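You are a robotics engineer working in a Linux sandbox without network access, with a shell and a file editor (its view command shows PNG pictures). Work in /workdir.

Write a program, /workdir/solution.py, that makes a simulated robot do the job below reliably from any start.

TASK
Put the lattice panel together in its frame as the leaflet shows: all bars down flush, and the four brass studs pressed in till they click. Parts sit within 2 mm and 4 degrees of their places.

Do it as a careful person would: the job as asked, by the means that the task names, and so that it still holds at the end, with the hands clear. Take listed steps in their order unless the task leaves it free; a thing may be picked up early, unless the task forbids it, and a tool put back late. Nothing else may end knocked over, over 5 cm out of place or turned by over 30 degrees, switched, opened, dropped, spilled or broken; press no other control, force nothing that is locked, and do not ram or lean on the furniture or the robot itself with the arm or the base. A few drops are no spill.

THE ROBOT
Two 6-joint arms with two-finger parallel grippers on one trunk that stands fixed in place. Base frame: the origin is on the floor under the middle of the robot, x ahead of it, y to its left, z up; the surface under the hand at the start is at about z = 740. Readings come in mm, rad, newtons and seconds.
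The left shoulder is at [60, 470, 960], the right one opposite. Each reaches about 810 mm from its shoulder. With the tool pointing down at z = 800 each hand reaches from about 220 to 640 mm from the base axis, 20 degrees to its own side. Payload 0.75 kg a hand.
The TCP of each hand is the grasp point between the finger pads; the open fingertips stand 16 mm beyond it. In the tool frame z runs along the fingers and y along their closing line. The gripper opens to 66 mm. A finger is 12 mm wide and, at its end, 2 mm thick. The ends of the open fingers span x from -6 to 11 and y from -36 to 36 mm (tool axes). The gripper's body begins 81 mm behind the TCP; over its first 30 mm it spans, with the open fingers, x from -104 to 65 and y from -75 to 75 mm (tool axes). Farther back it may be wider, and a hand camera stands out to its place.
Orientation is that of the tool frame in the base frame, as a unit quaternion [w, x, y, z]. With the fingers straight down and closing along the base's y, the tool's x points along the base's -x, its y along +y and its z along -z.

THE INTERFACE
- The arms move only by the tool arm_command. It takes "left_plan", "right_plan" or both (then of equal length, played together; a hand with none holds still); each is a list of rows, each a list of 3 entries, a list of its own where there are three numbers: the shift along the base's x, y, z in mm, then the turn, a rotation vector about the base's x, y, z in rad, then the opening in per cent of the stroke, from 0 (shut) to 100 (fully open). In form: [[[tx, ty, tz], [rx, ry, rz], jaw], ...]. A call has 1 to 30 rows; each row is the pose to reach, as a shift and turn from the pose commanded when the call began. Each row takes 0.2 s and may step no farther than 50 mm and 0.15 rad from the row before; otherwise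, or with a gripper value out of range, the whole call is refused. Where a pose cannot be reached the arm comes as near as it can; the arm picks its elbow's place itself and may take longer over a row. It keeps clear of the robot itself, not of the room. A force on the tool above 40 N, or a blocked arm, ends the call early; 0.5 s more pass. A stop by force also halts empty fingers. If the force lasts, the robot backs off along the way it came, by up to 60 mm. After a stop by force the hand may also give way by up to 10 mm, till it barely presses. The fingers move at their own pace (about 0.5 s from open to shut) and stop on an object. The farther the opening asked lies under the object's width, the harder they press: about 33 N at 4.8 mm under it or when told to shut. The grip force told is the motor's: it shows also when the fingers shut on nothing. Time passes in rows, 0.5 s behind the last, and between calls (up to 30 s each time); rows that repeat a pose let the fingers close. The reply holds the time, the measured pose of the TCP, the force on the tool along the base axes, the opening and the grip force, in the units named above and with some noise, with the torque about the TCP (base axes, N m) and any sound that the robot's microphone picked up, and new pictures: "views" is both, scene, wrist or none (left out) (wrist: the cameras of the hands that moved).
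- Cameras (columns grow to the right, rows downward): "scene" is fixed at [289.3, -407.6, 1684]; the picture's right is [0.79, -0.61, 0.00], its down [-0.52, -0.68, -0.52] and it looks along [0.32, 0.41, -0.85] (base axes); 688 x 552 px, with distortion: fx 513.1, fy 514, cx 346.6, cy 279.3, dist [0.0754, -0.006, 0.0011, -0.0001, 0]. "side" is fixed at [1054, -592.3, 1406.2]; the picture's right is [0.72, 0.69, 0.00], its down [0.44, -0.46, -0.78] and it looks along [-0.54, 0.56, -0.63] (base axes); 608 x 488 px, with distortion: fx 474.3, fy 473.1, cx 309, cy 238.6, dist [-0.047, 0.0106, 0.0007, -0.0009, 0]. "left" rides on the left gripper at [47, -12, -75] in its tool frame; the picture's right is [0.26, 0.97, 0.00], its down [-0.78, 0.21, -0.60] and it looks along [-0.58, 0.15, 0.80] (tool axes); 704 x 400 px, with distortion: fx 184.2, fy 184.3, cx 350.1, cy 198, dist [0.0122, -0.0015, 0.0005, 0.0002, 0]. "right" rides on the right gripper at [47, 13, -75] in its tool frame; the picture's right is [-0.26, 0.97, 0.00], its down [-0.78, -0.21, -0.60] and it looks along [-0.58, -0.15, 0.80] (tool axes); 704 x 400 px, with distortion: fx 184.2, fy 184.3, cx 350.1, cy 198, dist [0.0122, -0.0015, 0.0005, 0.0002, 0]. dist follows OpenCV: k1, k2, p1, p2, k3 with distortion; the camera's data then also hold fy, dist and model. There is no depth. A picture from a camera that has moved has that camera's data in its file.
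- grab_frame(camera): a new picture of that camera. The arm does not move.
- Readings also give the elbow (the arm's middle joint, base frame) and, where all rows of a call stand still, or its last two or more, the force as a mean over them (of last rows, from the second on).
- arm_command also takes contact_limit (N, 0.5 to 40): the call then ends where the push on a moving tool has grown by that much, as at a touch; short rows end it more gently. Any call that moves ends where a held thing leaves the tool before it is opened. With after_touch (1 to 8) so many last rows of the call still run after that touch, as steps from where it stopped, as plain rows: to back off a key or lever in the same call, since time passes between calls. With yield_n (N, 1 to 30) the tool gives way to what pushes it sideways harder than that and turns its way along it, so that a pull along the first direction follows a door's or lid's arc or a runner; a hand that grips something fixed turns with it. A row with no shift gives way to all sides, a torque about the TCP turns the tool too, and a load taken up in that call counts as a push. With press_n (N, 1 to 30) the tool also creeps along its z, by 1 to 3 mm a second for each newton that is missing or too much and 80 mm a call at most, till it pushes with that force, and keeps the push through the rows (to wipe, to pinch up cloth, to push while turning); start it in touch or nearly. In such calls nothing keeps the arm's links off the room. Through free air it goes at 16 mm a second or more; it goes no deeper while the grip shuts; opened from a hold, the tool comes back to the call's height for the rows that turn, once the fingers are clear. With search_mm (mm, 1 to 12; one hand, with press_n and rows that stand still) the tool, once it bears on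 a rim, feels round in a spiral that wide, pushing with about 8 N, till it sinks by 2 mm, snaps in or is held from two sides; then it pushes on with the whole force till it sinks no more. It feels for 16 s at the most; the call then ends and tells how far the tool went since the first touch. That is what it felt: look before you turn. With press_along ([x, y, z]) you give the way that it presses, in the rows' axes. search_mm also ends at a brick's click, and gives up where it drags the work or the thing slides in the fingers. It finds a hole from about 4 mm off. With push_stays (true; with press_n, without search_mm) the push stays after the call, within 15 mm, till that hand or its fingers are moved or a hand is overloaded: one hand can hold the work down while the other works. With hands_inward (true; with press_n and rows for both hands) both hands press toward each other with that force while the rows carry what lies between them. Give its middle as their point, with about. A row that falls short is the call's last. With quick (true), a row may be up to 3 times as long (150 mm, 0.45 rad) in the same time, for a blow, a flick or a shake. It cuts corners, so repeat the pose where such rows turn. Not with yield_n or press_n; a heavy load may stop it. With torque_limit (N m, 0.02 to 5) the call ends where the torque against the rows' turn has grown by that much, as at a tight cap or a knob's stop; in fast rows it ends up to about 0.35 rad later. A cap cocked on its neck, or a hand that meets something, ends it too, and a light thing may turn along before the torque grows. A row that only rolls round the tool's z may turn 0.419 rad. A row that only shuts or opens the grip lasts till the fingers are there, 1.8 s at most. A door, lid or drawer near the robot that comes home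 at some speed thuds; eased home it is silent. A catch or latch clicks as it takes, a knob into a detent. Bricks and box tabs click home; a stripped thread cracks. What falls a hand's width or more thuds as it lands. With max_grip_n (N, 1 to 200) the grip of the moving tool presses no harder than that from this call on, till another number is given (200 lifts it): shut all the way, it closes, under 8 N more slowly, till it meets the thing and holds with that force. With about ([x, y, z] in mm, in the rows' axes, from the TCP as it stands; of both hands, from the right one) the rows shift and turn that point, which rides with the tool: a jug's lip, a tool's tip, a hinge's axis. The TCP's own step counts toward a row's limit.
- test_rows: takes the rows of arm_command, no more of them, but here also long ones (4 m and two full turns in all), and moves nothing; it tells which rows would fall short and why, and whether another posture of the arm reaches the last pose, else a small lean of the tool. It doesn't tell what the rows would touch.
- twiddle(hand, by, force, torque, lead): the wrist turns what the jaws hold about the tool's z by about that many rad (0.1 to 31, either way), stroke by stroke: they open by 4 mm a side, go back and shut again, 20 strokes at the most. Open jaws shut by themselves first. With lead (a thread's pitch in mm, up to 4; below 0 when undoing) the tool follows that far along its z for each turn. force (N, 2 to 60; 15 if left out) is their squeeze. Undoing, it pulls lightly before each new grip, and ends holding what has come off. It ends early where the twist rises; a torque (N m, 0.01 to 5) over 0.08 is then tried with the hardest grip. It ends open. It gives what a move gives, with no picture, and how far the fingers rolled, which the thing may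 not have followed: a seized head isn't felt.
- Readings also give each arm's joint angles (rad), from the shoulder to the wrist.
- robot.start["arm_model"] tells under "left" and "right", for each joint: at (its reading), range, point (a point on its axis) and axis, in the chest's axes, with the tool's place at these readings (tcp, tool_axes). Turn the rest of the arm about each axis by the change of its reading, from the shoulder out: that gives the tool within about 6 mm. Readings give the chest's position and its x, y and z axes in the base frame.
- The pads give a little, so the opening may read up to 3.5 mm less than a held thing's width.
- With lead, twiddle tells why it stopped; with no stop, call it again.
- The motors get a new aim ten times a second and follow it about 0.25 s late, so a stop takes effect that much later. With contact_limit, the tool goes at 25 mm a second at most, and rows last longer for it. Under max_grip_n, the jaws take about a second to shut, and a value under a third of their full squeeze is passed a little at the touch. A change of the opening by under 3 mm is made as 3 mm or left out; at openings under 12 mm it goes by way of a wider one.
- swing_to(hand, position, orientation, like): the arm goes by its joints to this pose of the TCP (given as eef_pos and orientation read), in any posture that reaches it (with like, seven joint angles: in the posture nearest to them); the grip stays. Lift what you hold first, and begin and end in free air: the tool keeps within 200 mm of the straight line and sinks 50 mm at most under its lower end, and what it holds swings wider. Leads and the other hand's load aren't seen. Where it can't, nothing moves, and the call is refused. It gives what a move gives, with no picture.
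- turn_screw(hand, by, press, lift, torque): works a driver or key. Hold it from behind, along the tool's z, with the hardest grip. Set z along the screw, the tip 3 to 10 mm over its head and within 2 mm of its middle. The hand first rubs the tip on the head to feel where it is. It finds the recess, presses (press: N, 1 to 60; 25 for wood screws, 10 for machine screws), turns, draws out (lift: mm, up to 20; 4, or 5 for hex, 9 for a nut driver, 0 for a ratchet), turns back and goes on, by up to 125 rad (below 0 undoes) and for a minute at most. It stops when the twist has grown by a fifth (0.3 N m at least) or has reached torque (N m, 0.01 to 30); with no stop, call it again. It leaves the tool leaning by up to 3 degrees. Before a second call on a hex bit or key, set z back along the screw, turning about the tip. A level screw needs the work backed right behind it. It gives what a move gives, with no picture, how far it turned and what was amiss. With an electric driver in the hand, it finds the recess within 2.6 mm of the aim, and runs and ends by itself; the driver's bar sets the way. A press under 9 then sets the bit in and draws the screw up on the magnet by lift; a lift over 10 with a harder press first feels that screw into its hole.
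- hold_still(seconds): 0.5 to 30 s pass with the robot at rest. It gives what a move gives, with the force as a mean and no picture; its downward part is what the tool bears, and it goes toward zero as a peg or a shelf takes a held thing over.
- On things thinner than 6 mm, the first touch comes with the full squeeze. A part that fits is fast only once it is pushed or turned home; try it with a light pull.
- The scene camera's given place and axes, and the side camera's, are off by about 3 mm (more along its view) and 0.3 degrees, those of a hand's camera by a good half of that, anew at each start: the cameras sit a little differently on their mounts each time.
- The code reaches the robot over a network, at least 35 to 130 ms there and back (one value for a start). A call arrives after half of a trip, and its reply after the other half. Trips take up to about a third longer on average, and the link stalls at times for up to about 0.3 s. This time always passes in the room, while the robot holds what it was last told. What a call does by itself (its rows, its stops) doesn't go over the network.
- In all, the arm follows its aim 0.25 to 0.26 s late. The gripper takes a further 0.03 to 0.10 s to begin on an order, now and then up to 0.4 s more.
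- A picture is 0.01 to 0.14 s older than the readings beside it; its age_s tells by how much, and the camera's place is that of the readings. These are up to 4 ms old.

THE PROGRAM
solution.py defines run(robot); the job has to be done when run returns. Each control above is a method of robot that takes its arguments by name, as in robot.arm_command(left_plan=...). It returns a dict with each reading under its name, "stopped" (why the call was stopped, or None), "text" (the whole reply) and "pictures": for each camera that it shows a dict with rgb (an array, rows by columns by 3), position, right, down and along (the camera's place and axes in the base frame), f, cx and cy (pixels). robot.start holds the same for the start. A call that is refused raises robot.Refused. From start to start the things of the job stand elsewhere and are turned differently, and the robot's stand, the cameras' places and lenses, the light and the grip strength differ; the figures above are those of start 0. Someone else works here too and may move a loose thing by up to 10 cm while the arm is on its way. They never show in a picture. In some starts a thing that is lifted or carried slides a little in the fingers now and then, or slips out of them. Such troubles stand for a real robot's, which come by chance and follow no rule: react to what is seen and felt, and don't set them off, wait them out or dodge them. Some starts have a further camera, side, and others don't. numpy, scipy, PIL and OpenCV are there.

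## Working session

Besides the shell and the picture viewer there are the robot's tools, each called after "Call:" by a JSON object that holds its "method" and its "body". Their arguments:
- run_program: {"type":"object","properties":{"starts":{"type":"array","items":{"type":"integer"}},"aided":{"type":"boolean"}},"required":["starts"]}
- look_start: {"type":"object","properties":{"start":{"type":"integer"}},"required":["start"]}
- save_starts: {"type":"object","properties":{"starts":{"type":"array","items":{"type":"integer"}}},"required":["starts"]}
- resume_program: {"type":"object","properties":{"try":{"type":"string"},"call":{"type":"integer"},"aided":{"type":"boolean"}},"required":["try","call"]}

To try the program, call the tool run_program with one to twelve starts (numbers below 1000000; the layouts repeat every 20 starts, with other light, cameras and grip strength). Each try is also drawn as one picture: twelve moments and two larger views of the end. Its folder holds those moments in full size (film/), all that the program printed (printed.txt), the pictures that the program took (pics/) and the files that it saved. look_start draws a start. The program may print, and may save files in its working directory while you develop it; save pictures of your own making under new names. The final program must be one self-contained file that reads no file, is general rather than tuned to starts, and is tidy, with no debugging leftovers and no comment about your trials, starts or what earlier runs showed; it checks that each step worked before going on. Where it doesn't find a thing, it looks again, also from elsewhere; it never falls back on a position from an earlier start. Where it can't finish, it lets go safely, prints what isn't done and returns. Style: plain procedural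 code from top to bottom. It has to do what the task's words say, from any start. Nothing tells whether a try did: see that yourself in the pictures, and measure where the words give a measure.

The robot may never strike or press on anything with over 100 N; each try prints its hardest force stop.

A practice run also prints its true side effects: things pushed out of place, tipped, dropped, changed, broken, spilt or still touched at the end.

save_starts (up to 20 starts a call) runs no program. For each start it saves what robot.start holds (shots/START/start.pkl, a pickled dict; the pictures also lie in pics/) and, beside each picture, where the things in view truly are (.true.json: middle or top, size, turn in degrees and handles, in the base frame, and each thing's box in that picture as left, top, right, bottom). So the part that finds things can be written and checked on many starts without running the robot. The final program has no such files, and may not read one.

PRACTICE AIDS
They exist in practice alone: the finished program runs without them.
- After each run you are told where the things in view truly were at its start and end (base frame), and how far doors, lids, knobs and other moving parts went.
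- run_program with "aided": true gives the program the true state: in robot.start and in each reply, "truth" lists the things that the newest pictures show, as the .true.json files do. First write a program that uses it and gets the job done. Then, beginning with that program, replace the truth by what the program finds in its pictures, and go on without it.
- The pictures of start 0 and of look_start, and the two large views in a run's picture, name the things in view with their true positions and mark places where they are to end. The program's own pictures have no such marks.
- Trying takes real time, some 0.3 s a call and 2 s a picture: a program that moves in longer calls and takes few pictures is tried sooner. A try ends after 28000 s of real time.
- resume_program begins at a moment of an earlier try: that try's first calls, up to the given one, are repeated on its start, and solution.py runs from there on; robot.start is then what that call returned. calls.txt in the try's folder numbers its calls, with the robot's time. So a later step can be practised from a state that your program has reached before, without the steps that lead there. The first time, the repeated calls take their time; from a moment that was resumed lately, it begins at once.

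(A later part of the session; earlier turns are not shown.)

```bash
cd /workdir; cat src/80_main.py; cat exp22.py; cat devtail.py; cat mk.sh; cat t15.py; cat ed.py
```

```text
# ---------------------------------------------------------------- the job

def slots_of(things):
    """The places to fill, in order.

    Short bars start in the middle, and a second round sees that they are all still flush. The studs go
    first to the holes that are far from them.
    """
    frame, studs = things[0]["pose"], [thing["pose"][:3, 3] for thing in things if thing["kind"] == "stud"] or [np.zeros(3)]
    slots = [("long", frame @ flat_pose(0, y, 0, 0)) for y in LONG_PLACES]
    slots += [("short", frame @ flat_pose(x, 0, 0, np.pi / 2)) for x in SHORT_PLACES[[3, 2, 1, 0, 4, 5, 5, 4, 3, 2, 1, 0]]]
    return slots + [("stud", hole) for hole in sorted(holes_of(frame), key=lambda hole: -length(hole[:3, 3] - studs[-1] * [0, 1, 1]))]


def lower_into(arm, things, part, place, last):
    """Set the held part down at the place and let go. Tells whether it got there."""
    if not carry(arm, things, part, place):
        return False
    if part["kind"] == "stud" and upright(place):
        return seat_stud(arm, things, part, place) and let_go(arm, part, raised(place, PROUD))
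    if last:
        return seat_bar(arm, things, part, place) and let_go(arm, part, place)
    return put_down(arm, things, part, place)


def set_aside(arm, things, part, origin):
    """Free the hand of a part that could not be placed: at a relay, where it came from, or straight down."""
    others = [thing for thing in things if thing is not part]
    places = [way for place in relay_places(things, part) + [origin] for _, way in turned_ways(part["kind"], place)]
    places.sort(key=lambda place: strain(arm, raised(place, RELEASE) @ inverse(part["grip"]), others, part["hold"]["width"] + 7))
    for place in places[:3]:
        if holding(arm, part) and lower_into(arm, things, part, place, False):
            return
    if holding(arm, part):
        points = apply(tool_pose(arm) @ part["grip"], outline_points(part["kind"]))
        drop = next(d for d in range(1000) if points[:, 2].min() - d < TABLE_Z or clearance(points - UP * d, others) < 1)
        move(arm, raised(tool_pose(arm), -drop), speed=8, force=TOUCH)
    let_go(arm, part, tool_pose(arm) @ part["grip"])
    forget(things, part)


def bring(arms, things, kind, slot):
    """Take a loose part one carry nearer to the slot. One that lies in the way, on the frame, goes first."""
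    parts = [thing for thing in things if thing["kind"] == kind and thing["state"] == "loose"]
    in_the_way = [part for part in parts if kind != "stud" and clearance(axis_points(part), things[:1]) < HEIGHT]
    plans = [plan_carry(arms, things, part, slot) + (part,) for part in in_the_way or parts]
    _, arm, hold, place, last, part = min(plans + [(1e3, None, None, None, None, None)], key=lambda plan: plan[0])
    if arm is None:
        look_round(arms, things)
    elif make_way(arms, things, arm):
        origin = part["pose"]
        if not (take(arm, things, part, hold) and lower_into(arm, things, part, place, last)):
            hold["cost"] += 0.5
        if part["state"] == "held":
            set_aside(arm, things, part, origin)


def finish(arms, things, kind, slot):
    """If a part lies in the slot, see that it is home there. Tells whether it is."""
    for part in things:
        offset = inverse(slot) @ part["pose"]
        if part["kind"] == kind and length(offset[:2, 3]) < 5 and offset[2, 2] > 0.95 and (kind == "stud" or abs(offset[0, 0]) > 0.99):
            part["state"] = "loose"
            if (finish_stud if kind == "stud" else finish_bar)(arms, things, part, slot):
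                part.update(state="home", pose=slot)
            return part["state"] == "home"
    return False


def fill(arms, things, kind, slot):
    """Bring a part of this kind home in the slot, carry by carry. Tells whether that was done."""
    for _ in range(10):
        if finish(arms, things, kind, slot):
            return True
        survey(arms, things)
        bring(arms, things, kind, slot)
    return finish(arms, things, kind, slot)


def run(robot):
    arms, things = [arm_of(robot, hand) for hand in HANDS], []
    for arm in arms:
        take_control(arm)
    survey(arms, things)
    look_round(arms, things)
    done = bool(things) and all(fill(arms, things, kind, slot) for kind, slot in slots_of(things))
    make_way(arms, things)
    if done:
        print("Done: all bars are flush and the four studs have clicked.")
    else:
        home = [thing["kind"] for thing in things if thing["state"] == "home"]
        left = [COUNTS[kind] - home.count(kind) for kind in ("long", "short", "stud")]
        print("Not done: {} long bars, {} short bars and {} studs are not home.".format(*left))
RESUME=None
def wrap(name,pre=None,post=None):
    f=globals()[name]
    def g(*a,**k):
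        if pre: pre(*a,**k)
        r=f(*a,**k)
        if post: post(r,*a,**k)
        return r
    globals()[name]=g
G={}
def angles(T):
    h=np.arctan2(-T[0,1],T[1,1]);z=turn(-UP*h)@T[:3,2];return 'head %.0f lean %.0f roll %.0f'%tuple(np.degrees([h,np.arcsin(z[0]),np.arcsin(T[2,1])]))
def save_state(arms,things,*a):
    n=arms[0]['robot'].n
    A=[{k:v for k,v in a.items() if k not in('robot','reply')} for a in arms]
    _pickle.dump((A,plain(things),n),open('state_%03d.pkl'%n,'wb'))
def pre_take(arm,things,part,hold):
    tr('TAKE call',arm['robot'].n,'t %.0f'%arm['robot'].t,part['kind'],part['pose'][:3,3],arm['hand'],'k=%d L=%.0f w=%.0f'%(round(hold['pads'][0]/42),np.degrees(np.arccos(-hold['pose'][2,2].clip(-1,1))),hold['width']),angles(part['pose']@hold['take']),'strain %.1f'%strain(arm,part['pose']@hold['take'],[t for t in things if t is not part],hold['opening']));FOCUS.update(part=part,place=part['pose'])
wrap('take',pre_take,lambda r,arm,things,part,hold:tr('  took',r,arm['gap'],'DOUBTED' if part.get('doubted') else ''))
def pre_lower(arm,things,part,place,last):
    tr('  TO',place[:2,3],'roll %.0f'%np.degrees(np.arccos(place[2,2].clip(-1,1))),angles(place@part['hold']['pose']),last,'strain %.1f'%strain(arm,raised(place,RELEASE)@inverse(part['grip']),[t for t in things if t is not part],part['hold']['width']+7));FOCUS.update(part=part,place=place)
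wrap('lower_into',pre_lower,lambda r,arm,*a:tr('  lowered',r,'call',arm['robot'].n) if r else tr('  LOWER FAILED call',arm['robot'].n,arm['gap']))
def names(things): return ' '.join('%s(%.0f,%.0f,%.0f%s)'%(t['kind'][:2],*t['pose'][:2,3],np.degrees(yaw_of(t['pose'])),'' if t['pose'][2,2]>.99 else ' ROLLED %.1f'%t['pose'][2,2]) for t in things)
def pre_survey(arms,things): G['arms']=arms;FOCUS.clear();save_state(arms,things);G['before']=list(things);G['n']=arms[0]['robot'].n
def post_survey(r,arms,things):
    new=[t for t in things if not any(t is u for u in G['before'])];old=[t for t in G['before'] if not any(t is u for u in things)];miss=[missing(things,k) for k in COUNTS]
    tr('SURVEY call' if new or old or any(miss) else '  survey',G['n'],'-',arms[0]['robot'].n,'missing',miss,'gone',names(old),'new',names(new))
wrap('survey',pre_survey,post_survey)
wrap('look_round',lambda arms,things:tr('LOOK ROUND',arms[0]['robot'].n),lambda r,arms,things:tr('  missing',[missing(things,k) for k in COUNTS]))
def post_stud(s,camera,things,spot,*a):
    tr('FOUND STUD',s['pose'][:3,3],'tilt %.0f yaw %.0f m %.2f/%d'%(np.degrees(np.arccos(s['pose'][2,2].clip(-1,1))),np.degrees(yaw_of(s['pose'])),s['match'],s['seen'])) if s else tr('NO STUD at',spot)
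wrap('stud_near',None,post_stud)
wrap('set_aside',lambda *a:tr('SET ASIDE'))
def pre_finish(arms,things,part,slot): save_state(arms,things);FOCUS.update(part=part,place=slot);tr('  finish call',arms[0]['robot'].n,slot[:2,3])
for f in ('finish_bar','finish_stud'): wrap(f,pre_finish,lambda r,*a:tr('  home' if r else '  NOT HOME'))
wrap('inspect',None,lambda r,*a:tr('  heights',r))
wrap('press',lambda arm,goal,f:tr('  PRESS',arm['hand'],apply(goal,UP*TIP)))
wrap('forget',lambda things,part:tr('  FORGET',names([part])))
wrap('travel',None,lambda r,*a,**k:None if r else tr('  TRAVEL FAILED'))
wrap('dip',lambda arm,bar,slot,sway:tr('  DIP AGAIN',sway) if abs(sway)>.02 else None)
GAPS=[]
wrap('take_reading',None,lambda r,arm,reply:GAPS.append((getattr(arm['robot'],'n',0),arm['hand'],arm['gap'],reply.get('t'))))
_run=run
def run(robot):
    robot=Rec(robot)
    try:
        if not RESUME: return _run(robot)
        arms,things,robot.n=_pickle.load(open('/workdir/runs/%s/state_%03d.pkl'%RESUME,'rb'));G['arms']=arms
        for a in arms: a['robot']=robot;a.setdefault('clicks',0)
        for kind,slot in slots_of(things):
            if not any(t['state']=='home' and length(t['pose'][:3,3]-slot[:3,3])<5 for t in things) and not fill(arms,things,kind,slot): tr('GAVE UP');break
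        make_way(arms,things)
    finally: save_all();_pickle.dump(GAPS,open('gaps.pkl','wb'));tr('END call',robot.n,'t %.0f'%robot.t,'cpu %.0f'%_time.process_time())
import pickle as _pickle, time as _time
np.set_printoptions(linewidth=220,suppress=True,precision=1)
def tr(*a):
    with open('trace.txt','a') as f: print(*a,file=f)
class Rec:
    def __init__(s,robot): s.r=robot;s.start=robot.start;s.Refused=robot.Refused;s.n=0;s.t=0;s.pics=0
    def __getattr__(s,n):
        def f(**k):
            r=getattr(s.r,n)(**k);s.n+=1;s.pics+=len(r.get('pictures') or {});s.t=r.get('t',s.t)
            if r.get('stopped'): tr('   STOPPED call',s.n,r['stopped'])
            new={k for k in set(r)-set(s.start)-{'text','stopped','taken','pictures','truth','left_mean force','right_mean force'} if 'allow a turn' not in k and not k.startswith('stop')}
            if new: tr('   KEYS call',s.n,{k:r[k] for k in new})
            import re
            m=re.search(r'[^\n]*(sound|click|thud)[^\n]*',r.get('text',''))
            if m: tr('   SOUND call',s.n,m.group(0)[:200])
            return r
        return f
def truth_things(L):
    out=[]
    for t in L:
        k={'long teak bar':'long','short ash bar':'short','brass stud':'stud','lattice frame':'frame'}.get(t['name'])
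        if k:
            c=list(t['centre']); 
            if k=='stud': c[2]+=0
            out.append(dict(kind=k,pose=flat_pose(*c,np.radians(t['yaw'])),tilt=t.get('tilt')))
    return out
def overlay(camera,things,sc=1,gap=3.0):
    im=np.clip(camera['image']*140,0,255)[:,:,::-1].astype(np.uint8).copy()
    im[camera['hidden'],0]=np.minimum(im[camera['hidden'],0],215)+40
    im=cv2.resize(im,None,fx=sc,fy=sc,interpolation=cv2.INTER_CUBIC)
    e=edge_points(camera,things,gap)
    if len(e['owner']):
        px=edge_pixels(camera,things,e)[0]; s,x=edge_profiles(camera,e,px,2)
        ok=((s>.3)&(np.abs(x)<1)).any(1)
        for p,o in zip(px,ok):
            cv2.circle(im,tuple((((p+.5)*sc-.5)*8).round().astype(int).tolist()),6,(0,255,0) if o else (255,0,255),-1,cv2.LINE_AA,3)
    return im
def rel(A,B):
    d=inverse(B)@A;return 'p %s r %s'%(d[:3,3].round(1),(turn_vector(d[:3,:3])*1000).round(0))
def plain(things): return [{k:v for k,v in t.items() if k!='arm'} for t in things]
FOCUS={}
_look=look
def look(arm,things,*a,**k):
    b=tool_pose(arm);before=_pickle.dumps(dict(arm={k:v for k,v in arm.items() if k not in('robot','reply')},things=plain(things)))
    c=_look(arm,things,*a,**k);d=difference(tool_pose(arm),b);n=arm['robot'].n
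    s='  look %d %s m%.2f/%d shift %.1f %.0f'%(n,arm['hand'][0],c['match'],c['seen'],length(d[:3]),length(d[3:])*1000)
    for t in things:
        if t['state']=='held': s+=' held m%.2f/%d grip %s'%(t['match'],t['seen'],rel(inverse(t['grip']),t['hold']['pose']))
    if FOCUS:
        t=FOCUS['part'];P=FOCUS['place'];h=HALF_LENGTH[t['kind']];e=apply(inverse(P)@t['pose'],[[-h,0,0],[h,0,0]])
        s+=' | m%.2f/%d x %.1f y %s z %s'%(t['match'],t['seen'],e[:,0].mean(),e[:,1],e[:,2])
    tr(s,'F',arm['force'])
    _pickle.dump(dict(pic=arm['robot'].pics-1,before=before,pose=c['pose'],things=plain(things),gap=arm['gap'],tool=tool_pose(arm),hand=arm['hand']),open('look_%03d.pkl'%n,'wb'))
    return c
_settle=settle
def settle(arm,goal,place,limits,reach=0.0,**k):
    n=arm['robot'].n;r=_settle(arm,goal,place,limits,reach,**k);ends=apply(place,[[reach,0,0],[-reach,0,0]])
    miss=(apply(tool_pose(arm)@inverse(goal),ends)-ends)@place[:3,:3]
    tr('  settle',arm['robot'].n-n,r,miss.ravel());return r
def start_things(robot):
    th=truth_things(robot.start['truth'])
    th=[dict(kind='frame',pose=flat_pose(572,40,752,-np.pi/2))]+[t for t in th if t['kind']!='frame']
    for t in th: t['state']='fixed' if t['kind']=='frame' else 'loose'
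    return th
def truth_now(robot):
    return truth_things(robot.grab_frame(camera='scene').get('truth',[])+robot.grab_frame(camera='side').get('truth',[]))
def truth_of(robot,part,cam='scene'):
    L=[t for t in truth_things(robot.grab_frame(camera=cam).get('truth',[])) if t['kind']==part['kind']]
    if not L: return None
    t=min(L,key=lambda t:length(t['pose'][:3,3]-part['pose'][:3,3]));tr('  TRUTH',t['pose'][:3,3],'yaw %.0f'%np.degrees(yaw_of(t['pose'])),'tilt',t['tilt']);return t
def desc(h):
    T=h['take'];z=T[:3,2]
    return '%s k=%d lean=%.0f head=%.0f'%('tooth' if h['across'][0] else 'side',round(h['pads'][0]/42),np.degrees(np.arccos(-h['pose'][2,2])),np.degrees(np.arctan2(-h['pose'][1,0],-h['pose'][0,0])))+(' roll=%.0f'%np.degrees(np.arcsin(T[2,1])) if abs(T[2,1])>.01 else '')
DRV=[]
_drive=drive
def drive(arm,path,*a,**k):
    before=arm['joints'].copy();r=_drive(arm,path,*a,**k)
    DRV.append(dict(h=arm['hand'],before=before,path=np.array(path),after=arm['joints'].copy(),lag=arm['lag'].copy(),ok=r,aim=arm['aim'].copy(),n=arm['robot'].n));return r
def save_all(): _pickle.dump(DRV,open('drv.pkl','wb'))
def tool(p,yaw,lean,roll=0):
    d=np.radians
    return pose_of(p,turn([0,0,d(yaw)])@turn([d(roll),0,0])@turn([0,-d(lean),0])@np.diag([-1.,1,-1]))

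_refit=refit
def refit(camera,things,thing,guesses,spread,*a,**k):
    r=_refit(camera,things,thing,guesses,spread,*a,**k)
    if thing['kind']=='stud' and 'pose' not in thing: return r
    s='  refit m%.2f/%d'%(r['match'],r['seen'])
    if FOCUS:
        P=FOCUS['place'];h=HALF_LENGTH[r['kind']];e=apply(inverse(P)@r['pose'],[[-h,0,0],[h,0,0]]);s+=' x %.1f y %s z %s'%(e[:,0].mean(),e[:,1],e[:,2])
    tr(s);return r
_move=move
def move(arm,*g,**k):
    r=_move(arm,*g,**k)
    if FOCUS and FOCUS['part']['state']=='held' and 'force' in k:
        t=FOCUS['part'];P=FOCUS['place'];h=HALF_LENGTH[t['kind']];e=apply(inverse(P)@tool_pose(arm)@t['grip'],[[-h,0,0],[h,0,0]]);tr('  moved',r,'x %.1f y %s z %s'%(e[:,0].mean(),e[:,1],e[:,2]))
    elif not r: tr('  MOVE FAILED')
    return r
_send=send
def send(arm,aims,*a,**k):
    r=_send(arm,aims,*a,**k)
    if PRESS:
        d=difference(tool_pose(arm)@pose_of(UP*TIP),PRESS[0]@pose_of(UP*TIP));tr('    tip',d[:3],'rot',(d[3:]*1e3).round(0),'F',arm['force'])
    return r
PRESS=[]
_press=press
def press(arm,goal,forces):
    PRESS.append(goal);r=_press(arm,goal,forces);PRESS.clear();return r
#!/bin/sh
cat /workdir/src/[0-8]*.py /workdir/devtail.py /workdir/$1 > /workdir/solution.py && python3 -m pyflakes /workdir/solution.py 2>/dev/null | head; python3 -c "import ast;ast.parse(open('/workdir/solution.py').read())"
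import sys
args=sys.argv[1:];sys.argv=['x']
src=open('t12.py').read().split('ims=[]')[0]
exec(src.replace("args=sys.argv[1:];",""))
def best_stud(camera,things,spot,guesses,reaches):
    eye=camera['pose'][:3,3]
    bundle=spot-eye+block(np.arange(-24,25),np.arange(-24,25),(0,))[:,:2]@np.linalg.svd((spot-eye)[None])[2][1:]
    pixels=project(camera,bundle@camera['pose'][:3,:3])
    bundle,pixels=bundle[in_view(camera,pixels)],pixels[in_view(camera,pixels)]
    brass,backdrop=sample(brass_of(camera),pixels[None])[0],cast(eye,bundle,things)[0]
    out=[]
    for favour,guess,spread in guesses:
        stud=refit(camera,things,{'kind':'stud','state':'loose'},[guess],spread,reaches)
        covered=cast(eye,bundle,[stud])[0]<backdrop
        out.append((favour+np.minimum(covered,brass).sum()/np.maximum(covered,brass).sum().clip(1),stud))
    return out
ims=[]
for st in args:
    run='026_start'+st
    for head,looks in carries(run):
        if 'lean 15' in head and len(looks)==1 and looks[0][0]>450: continue
        print(st,head[:60]);g0=None
        for n,res in looks[:5]:
            c,L,j=load(run,n);B=pickle.loads(L['before']);th=L['things'];i=[t['state'] for t in th].index('held');p=th[i];tool=L['tool']
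            if g0 is None: g0=squared(B['things'][i]['grip'],p['hold'])
            sp=carried(-(tool@g0)[:3,:3]@p['hold']['pads'])@spread_in(tool[:3,:3],(0.8,0.3,0.8,0.003,0.05,0.003))
            ray=apply(tool@g0,p['hold']['pads'])-c['pose'][:3,3];perp=np.cross(ray,tool[:3,1]);perp/=length(perp)
            G=[(-0.002*s*s-0.05*a*a,pose_of(perp*s)@piv(tool,g0,p['hold'],a),sp) for a in np.arange(-.3,.51,.1) for s in (-3,-1.5,0,1.5,3)]
            t0=time.time();out=best_stud(c,[t for t in th if t is not p],apply(tool@g0,UP*2),G,(2,2,2))
            out.sort(key=lambda o:-o[0]-0.1*o[1]['match']);r=out[0][1]
            pv=lambda r:turn_vector((inverse(tool)@r['pose'])[:3,:3]@g0[:3,:3].T)[1]
            g=inverse(tool)@r['pose'];d=apply(g,p['hold']['pads'])-apply(g0,p['hold']['pads'])
            tip=apply(r['pose'],-UP*PIN_LENGTH)-apply(p['pose'],-UP*PIN_LENGTH);f=-tool[:3,0]*[1,1,0];f/=length(f)
            print('   L%d old m%.2f new m%.2f/%d iou %.2f pivot %s pads %s tip ahead %.1f %.1fs ->'%(n,p['match'],r['match'],r['seen'],out[0][0],np.array([pv(o[1]) for o in out[:4]]),d.round(1),tip@f,time.time()-t0),'IN' if res and res[2]<9.5 else 'miss')
            px=project(c,apply(inverse(c['pose']),apply(tool,[6,0,16])));x,y=(px-36).astype(int)
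            im=np.ascontiguousarray(overlay(c,[t if t is not p else dict(r,state='held') for t in th],3,2.0)[y*3:y*3+216,x*3:x*3+216]);cv2.putText(im,'%s:%d %.2f'%(st,n,pv(r)),(4,210),0,.5,(0,255,255),1);ims.append(im)
while len(ims)%9: ims.append(ims[0]*0)
cv2.imwrite('pics/h%s.png'%args[0],np.vstack([np.hstack(ims[i:i+9]) for i in range(0,len(ims),9)]))
def sub(f,a,b):
    f='/workdir/'+f;s=open(f).read();assert s.count(a)==1,(f,a,s.count(a));open(f,'w').write(s.replace(a,b))
def cut(f,a,b,new):
    f='/workdir/'+f;s=open(f).read();i=s.index(a);j=s.index(b,i) if b else len(s);open(f,'w').write(s[:i]+new+s[j:])
```

```bash
cd /workdir; grep -n unsure src/*; cat ov.py; cat t12.py; cat tv.sh; for s in 104 105 115; do echo == $s; grep -n "held m0\.[0-4]" runs/026_start$s/trace.txt | head -20; done
```

```text
src/20_vision.py:97:        if thing.get("unsure") or thing.get("backdrop"):
src/20_vision.py:116:    unsure = np.array([bool(t.get("unsure")) for t in things] + [False])
src/20_vision.py:118:    ok &= ((met[1] == owner) | (met[2] == owner)) & ~unsure[met[1]] & ~unsure[met[2]]
src/40_look.py:77:    trials = [dict(thing, pose=guess, spread=spread, unsure=False, held=False) for guess in guesses]
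# ov.py run out scale cols crop(x,y,w,h or -) n1 n2 ...   (n with suffix r: raw)
exec(open('/workdir/dev.py').read())
run,out,sc,cols,crop=sys.argv[1:6];sc=float(sc);ims=[]
PIC={9:3,26:5,40:10,33:6}
def load(run,n):
    L=pickle.load(open(f'/workdir/runs/{run}/look_{n:03d}.pkl','rb'))
    calls=[l for l in open(f'/workdir/runs/{run}/calls.txt')]
    f=sorted((x for x in glob.glob(f'/workdir/runs/{run}/pics/*.png') if not x.split('/')[-1].startswith('000')),key=lambda x:int(x.split('/')[-1].split('_')[0]))[L['pic'] if 'pic' in L else PIC[n]][:-4]
    j=json.load(open(f+'.json'));j['rgb']=cv2.imread(f+'.png')[:,:,::-1]
    c=camera_of(j);c['pose']=L['pose'];hide_fingers(c,L['tool'],L['gap']);return c,L,j
if __name__=='__main__':
  for a in sys.argv[6:]:
    n=int(a.rstrip('r'));c,L,j=load(run,n)
    im=cv2.resize(j['rgb'][:,:,::-1],None,fx=sc,fy=sc,interpolation=cv2.INTER_CUBIC) if a[-1]=='r' else overlay(c,L['things'],sc,2.5)
    if crop!='-':
        x,y,w,h=[int(int(v)*sc) for v in crop.split(',')];im=np.ascontiguousarray(im[y:y+h,x:x+w])
    cv2.putText(im,a,(4,16),0,.55,(0,255,255),1);ims.append(im)
  cols=int(cols)
  while len(ims)%cols:ims.append(ims[0]*0)
  cv2.imwrite(out,np.vstack([np.hstack(ims[i:i+cols]) for i in range(0,len(ims),cols)]))
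import sys
args=sys.argv[1:];sys.argv=['x','r','o','1','1','-'];__name__='x'
exec(open('ov.py').read())
import re
def carries(run):
    L=open(f'runs/{run}/trace.txt').read().split('\n');kind=None;out=[];cur=None
    for l in L:
        if l.startswith('TAKE'): kind=l.split()[5];cur=None
        if kind!='stud': continue
        if l.startswith('  TO'):
            if cur is None: cur=[];out.append((l,cur))
        elif cur is not None and l.startswith('  look') and 'held' in l: cur.append([int(l.split()[1]),None])
        elif cur and l.startswith('  moved') and cur[-1][1] is None: cur[-1][1]=[float(v) for v in re.search(r'x (\S+) y \[ *(\S+).*z \[ *(\S+)',l).groups()]
    return out
def piv(tool,grip,hold,angle):
    pads=apply(grip,hold['pads']);return tool@pose_of(pads,turn(Y*angle))@pose_of(-pads)@grip
ims=[]
for st in args:
    run='026_start'+st
    for head,looks in carries(run):
        print(st,head[:60]);g0=None
        for n,res in looks[:7]:
            c,L,j=load(run,n);B=pickle.loads(L['before']);th=L['things'];i=[t['state'] for t in th].index('held');p=th[i];tool=L['tool']
            if g0 is None: g0=squared(B['things'][i]['grip'],p['hold'])
            sp=carried(-(tool@g0)[:3,:3]@p['hold']['pads'])@spread_in(tool[:3,:3],(0.8,0.3,0.8,0.003,0.08,0.003))
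            r=refit(c,th,p,[piv(tool,g0,p['hold'],a) for a in (0,-.12,.12,-.25,.25,.4)],sp,(4,3,2,2,2))
            g=inverse(tool)@r['pose'];a=turn_vector(g[:3,:3]@g0[:3,:3].T)[1];d=apply(g,p['hold']['pads'])-apply(g0,p['hold']['pads'])
            tip=apply(r['pose'],-UP*PIN_LENGTH)-apply(p['pose'],-UP*PIN_LENGTH);tip=th[0]['pose'][:3,:3].T@tip
            print('   L%d old m%.2f new m%.2f/%d pivot %5.2f pads %s tip new-old %s ->'%(n,p['match'],r['match'],r['seen'],a,d.round(1),tip.round(1)),res,'IN' if res and res[2]<9.5 else 'miss')
#!/bin/sh
grep -E "^[A-Z]|took|TO |lowered|LOWER|home|HOME|FAILED|AGAIN|STOPPED|KEYS|heights|PRESS|FORGET|SOUND|TRUTH|missing \[" /workdir/runs/$1/trace.txt | cut -c1-${2:-200}
== 104
191:  look 177 l m0.83/1681 shift 1.1 2 held m0.47/60 grip p [-0.1  0.2  0.3] r [-0. -2.  0.] | m0.47/60 x -0.6 y [0.7 1.7] z [36.6 38.3] F [ 1.3 -0.7 -1.3]
213:  look 202 l m0.79/1682 shift 1.1 3 held m0.17/75 grip p [ 0.5  0.9 -1.2] r [ 5. -0. -1.] | m0.17/75 x 1.8 y [ 0.5 -0.3] z [35.5 36.1] F [-0.1 -1.2 -1.4]
220:  look 208 l m0.76/1411 shift 0.6 1 held m0.31/62 grip p [0.7 1.4 4.9] r [  19. -159.   -0.] | m0.31/62 x 1.1 y [1.7 0.6] z [13.4 12.8] F [-7.6  7.  12.1]
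255:  look 246 l m0.76/1735 shift 0.8 2 held m0.38/80 grip p [-2.  -0.2 -0.6] r [-1.  3.  4.] | m0.38/80 x -0.0 y [-0.1 -0.8] z [39.5 39.8] F [-2.8  3.   0.1]
416:  look 450 l m0.75/1678 shift 0.5 1 held m0.46/24 grip p [ 3. -0.  1.] r [ 0.  6. -0.] | m0.46/24 x -0.2 y [-0.9 -0.9] z [33.4 33.4] F [-10.2   3.4  -0.2]
420:  look 455 l m0.77/1635 shift 0.3 1 held m0.42/24 grip p [ 5.8 -0.6 -4.4] r [  6. -51.  -1.] | m0.42/24 x -2.6 y [0.6 0.6] z [28. 28.] F [-8.1  2.3 -0.8]
424:  look 464 l m0.77/1762 shift 0.6 1 held m0.44/25 grip p [ 7.5 -0.6 -4.2] r [   4. -131.    1.] | m0.44/25 x -0.9 y [-0.7 -0.7] z [30.4 30.4] F [10.3 -2.3 -2.1]
453:  look 506 l m0.76/401 shift 0.5 2 held m0.48/29 grip p [ 4.  -0.  -0.5] r [   0. -160.   -0.] | m0.48/29 x -1.5 y [0.5 0.5] z [28.5 28.5] F [ 6.4 -4.2 -2.4]
460:  look 516 l m0.76/390 shift 0.3 1 held m0.46/28 grip p [2.8 0.1 0.4] r [   0. -164.    0.] | m0.46/28 x 0.0 y [0.8 0.8] z [27.1 27.1] F [ 3.3 -2.5 -1.8]
473:  look 535 l m0.77/1792 shift 1.1 5 held m0.39/31 grip p [2.4 0.1 1.1] r [  -0. -167.    0.] | m0.39/31 x 1.7 y [2.3 2.3] z [37.7 37.7] F [ 4.3 -1.1 -1.9]
477:  look 543 l m0.76/1854 shift 0.3 1 held m0.37/30 grip p [2.4 0.1 1.1] r [  -0. -167.    0.] | m0.37/30 x -0.3 y [1.6 1.6] z [26.8 26.8] F [-5.   1.2 -1. ]
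487:  look 556 l m0.76/1813 shift 0.2 1 held m0.46/28 grip p [ 5.5 -0.1 -4.2] r [   0. -212.   -0.] | m0.46/28 x -0.2 y [0.8 0.8] z [28.1 28.1] F [ 5.7 -0.9 -3.4]
494:  look 571 l m0.76/1806 shift 0.2 2 held m0.46/28 grip p [ 5.3 -0.1 -3.7] r [   0. -212.   -0.] | m0.46/28 x -0.1 y [-0.7 -0.7] z [28.7 28.7] F [ 2.7 -1.  -2.5]
== 105
204:  look 183 l m0.83/1576 shift 1.1 2 held m0.46/57 grip p [1.1 0.  0.9] r [-0.  4.  0.] | m0.46/57 x 1.8 y [0.6 1.7] z [37.6 36.9] F [-4.   5.8 -1.4]
226:  look 210 l m0.81/1639 shift 0.7 4 held m0.42/76 grip p [ 0.3 -0.4 -1.2] r [-5.  1.  2.] | m0.42/76 x 0.8 y [2.5 1.6] z [34.2 34.9] F [ 6.8 -5.8 -1.5]
248:  look 236 l m0.80/1576 shift 0.4 5 held m0.46/78 grip p [-0.1  0.1  0.1] r [ 0.  0. -0.] | m0.46/78 x 1.0 y [ 0.8 -0.9] z [32.5 33.1] F [ 3.2 -3.8 -1.1]
274:  look 266 l m0.76/1529 shift 0.4 3 held m0.45/71 grip p [ 0.2 -0.2  1.3] r [-0.  9.  1.] | m0.45/71 x 2.6 y [-2.1 -1.6] z [38.3 37.8] F [-2.2  1.6 -0.9]
307:  look 309 r m0.78/1815 shift 1.3 5 held m0.47/58 grip p [ 1.  -0.7  1. ] r [ 1. -1.  0.] | m0.47/58 x 2.0 y [-2.1 -2.3] z [35.  34.3] F [ 4.   6.1 -2.4]
== 115
256:  look 210 l m0.85/1628 shift 0.8 2 held m0.42/59 grip p [-1.   0.1 -0.4] r [-1.  2. -2.] | m0.42/59 x -0.9 y [-0.5 -0.5] z [36.1 35.2] F [ 6.9 -8.  -1.5]
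299:  look 265 l m0.81/1681 shift 0.5 3 held m0.49/75 grip p [-0.1  0.1  0.2] r [ 0. 12.  1.] | m0.49/75 x 0.2 y [-3.4 -3. ] z [36.9 35.1] F [-0.8  0.3 -0.3]
321:  look 290 l m0.76/1564 shift 0.5 1 held m0.29/69 grip p [0.8 0.9 0.7] r [ 1. -5.  2.] | m0.29/69 x -2.5 y [1.6 0.8] z [35.8 34.6] F [-2.5  2.3 -1.6]
328:  look 296 l m0.73/1495 shift 0.4 2 held m0.49/80 grip p [-7.5  0.1  0.8] r [ -0. -89.  -1.] | m0.49/80 x 0.6 y [-0.8  0.8] z [12.5 13.2] F [-11.9   8.5  17.7]
333:  look 301 l m0.82/1240 shift 0.6 1 held m0.38/84 grip p [-8.  -0.1  0.9] r [   0. -118.    1.] | m0.38/84 x -1.1 y [-0.3 -1.4] z [39.3 38.3] F [-3.8  6.   0.1]
345:  look 320 l m0.76/1602 shift 0.3 1 held m0.46/65 grip p [ 1.8  0.  -0.3] r [ -0. -23.  -1.] | m0.46/65 x 1.2 y [0.7 0.4] z [40.1 33.9] F [-2.8  1.7 -0.9]
378:  look 368 r m0.76/1736 shift 1.1 5 held m0.41/61 grip p [-0.8  0.6  0.2] r [2. 2. 1.] | m0.41/61 x -1.9 y [-0.6 -1.4] z [36.5 35.2] F [ 4.6  5.4 -1.3]
```

```bash
cd /workdir; python3 ov.py 026_start104 pics/a1.png 2.5 2 200,60,330,340 202r 202 246r 246; python3 ov.py 026_start115 pics/a2.png 2.5 2 200,60,330,340 290r 290 296r 296; sed -n 205,228p runs/026_start104/trace.txt | cut -c1-200; sed -n 315,338p runs/026_start115/trace.txt | cut -c1-200
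```

```text
  home
  survey 190 - 192 missing [0, 0, 0] gone  new 
TAKE call 192 t 352 short [563.  412.9 752. ] left k=2 L=10 w=14 head -82 lean 10 roll 0 strain 0.3
  look 194 l m0.76/846 shift 0.4 3 | m0.98/217 x 0.3 y [0.3 1.4] z [0. 0.] F [-5.5 -0.4 -0.4]
  settle 0 True [ 0.5  0.4 -0.6  0.5  0.4 -0.6]
  settle 0 True [ 0.1  0.7 -1.1  0.1  0.7 -1.1]
  took True 13.0 
  TO [579.9  72.8] roll 0 head -0 lean 10 roll 0 True strain 0.1
  look 202 l m0.79/1682 shift 1.1 3 held m0.17/75 grip p [ 0.5  0.9 -1.2] r [ 5. -0. -1.] | m0.17/75 x 1.8 y [ 0.5 -0.3] z [35.5 36.1] F [-0.1 -1.2 -1.4]
  refit m0.58/71 x 4.3 y [0.3 0.1] z [10.3 46. ]
  settle 0 True [ 1.   0.4 -1.4  1.   0.9 -1.1]
  moved True x -3.4 y [0.7 0.8] z [47.6 11.3]
  moved True x 0.6 y [-0.1  1.5] z [44.4  9.5]
  moved True x 0.8 y [-0.7  1.7] z [13.1 13. ]
  moved True x 0.4 y [1.5 1.2] z [13.5 13.1]
  look 208 l m0.76/1411 shift 0.6 1 held m0.31/62 grip p [0.7 1.4 4.9] r [  19. -159.   -0.] | m0.31/62 x 1.1 y [1.7 0.6] z [13.4 12.8] F [-7.6  7.  12.1]
  refit m0.74/61 x 1.7 y [0.5 1.1] z [30.7 10.2]
  DIP AGAIN -0.024
  settle 0 True [-0.5 -0.9  0.  -0.5 -0.6 -0.2]
  moved True x -2.5 y [1.4 0.8] z [43.8  9.1]
  moved True x 1.4 y [-1.3  1.3] z [41.2  8.3]
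  moved True x 2.7 y [-0.9  1.6] z [ 8.4 10. ]
  moved True x 2.4 y [-0.1  0.8] z [9.3 9.5]
  look 215 l m0.79/1417 shift 0.3 2 held m0.60/60 grip p [-0.5  0.1  4.2] r [  0. -50.   1.] | m0.60/60 x 2.3 y [0.5 0.1] z [12.4  8.6] F [-5.   4.   8.8]
TAKE call 279 t 512 short [381.  289.7 752. ] left k=-2 L=10 w=14 head 99 lean 10 roll 0 strain 0.6
  look 281 l m0.70/566 shift 0.2 1 | m0.69/207 x -0.9 y [-0.1 -0.1] z [0. 0.] F [ 1.1 -0.8 -1.9]
  settle 0 True [ 1.   0.1 -1.4  1.   0.1 -1.4]
  settle 1 True [-0.3 -0.5  0.3 -0.3 -0.5  0.3]
  took True 13.3 
  TO [570.1 148.5] roll 0 head -0 lean 10 roll 0 True strain 0.9
  look 290 l m0.76/1564 shift 0.5 1 held m0.29/69 grip p [0.8 0.9 0.7] r [ 1. -5.  2.] | m0.29/69 x -2.5 y [1.6 0.8] z [35.8 34.6] F [-2.5  2.3 -1.6]
  refit m0.56/81 x -10.2 y [ 0.8 -0.5] z [40.8 22.2]
  settle 0 True [-0.4 -0.3 -0.5 -0.4 -0.8 -0.7]
  moved True x 1.7 y [-1.2 -1.8] z [10.6 46.4]
  moved True x 1.2 y [-1.6 -0.3] z [10.8 46.6]
  moved True x 1.9 y [-2.5  0.2] z [15.8 17.4]
  moved True x 2.4 y [-2.1 -0.9] z [15.8 17.6]
  look 296 l m0.73/1495 shift 0.4 2 held m0.49/80 grip p [-7.5  0.1  0.8] r [ -0. -89.  -1.] | m0.49/80 x 0.6 y [-0.8  0.8] z [12.5 13.2] F [-11.9   8.5  17.7]
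  refit m0.51/80 x -0.4 y [-0.8  1.3] z [13.5  7.8]
  LOWER FAILED call 297 13.3
SET ASIDE
  TO [391.  -56.4] roll 0 head -90 lean 10 roll 0 False strain 0.1
  look 301 l m0.82/1240 shift 0.6 1 held m0.38/84 grip p [-8.  -0.1  0.9] r [   0. -118.    1.] | m0.38/84 x -1.1 y [-0.3 -1.4] z [39.3 38.3] F [-3.8  6.   0.1]
  refit m0.83/71 x 9.7 y [ 0.3 -2.1] z [36.8 45.8]
  settle 0 True [-2.4 -2.  -2.  -2.4 -0.7 -0.6]
  moved True x 1.0 y [0.9 1.4] z [-1.5 -1. ]
  lowered True call 306
  survey 306 - 308 missing [0, 0, 0] gone  new 
```

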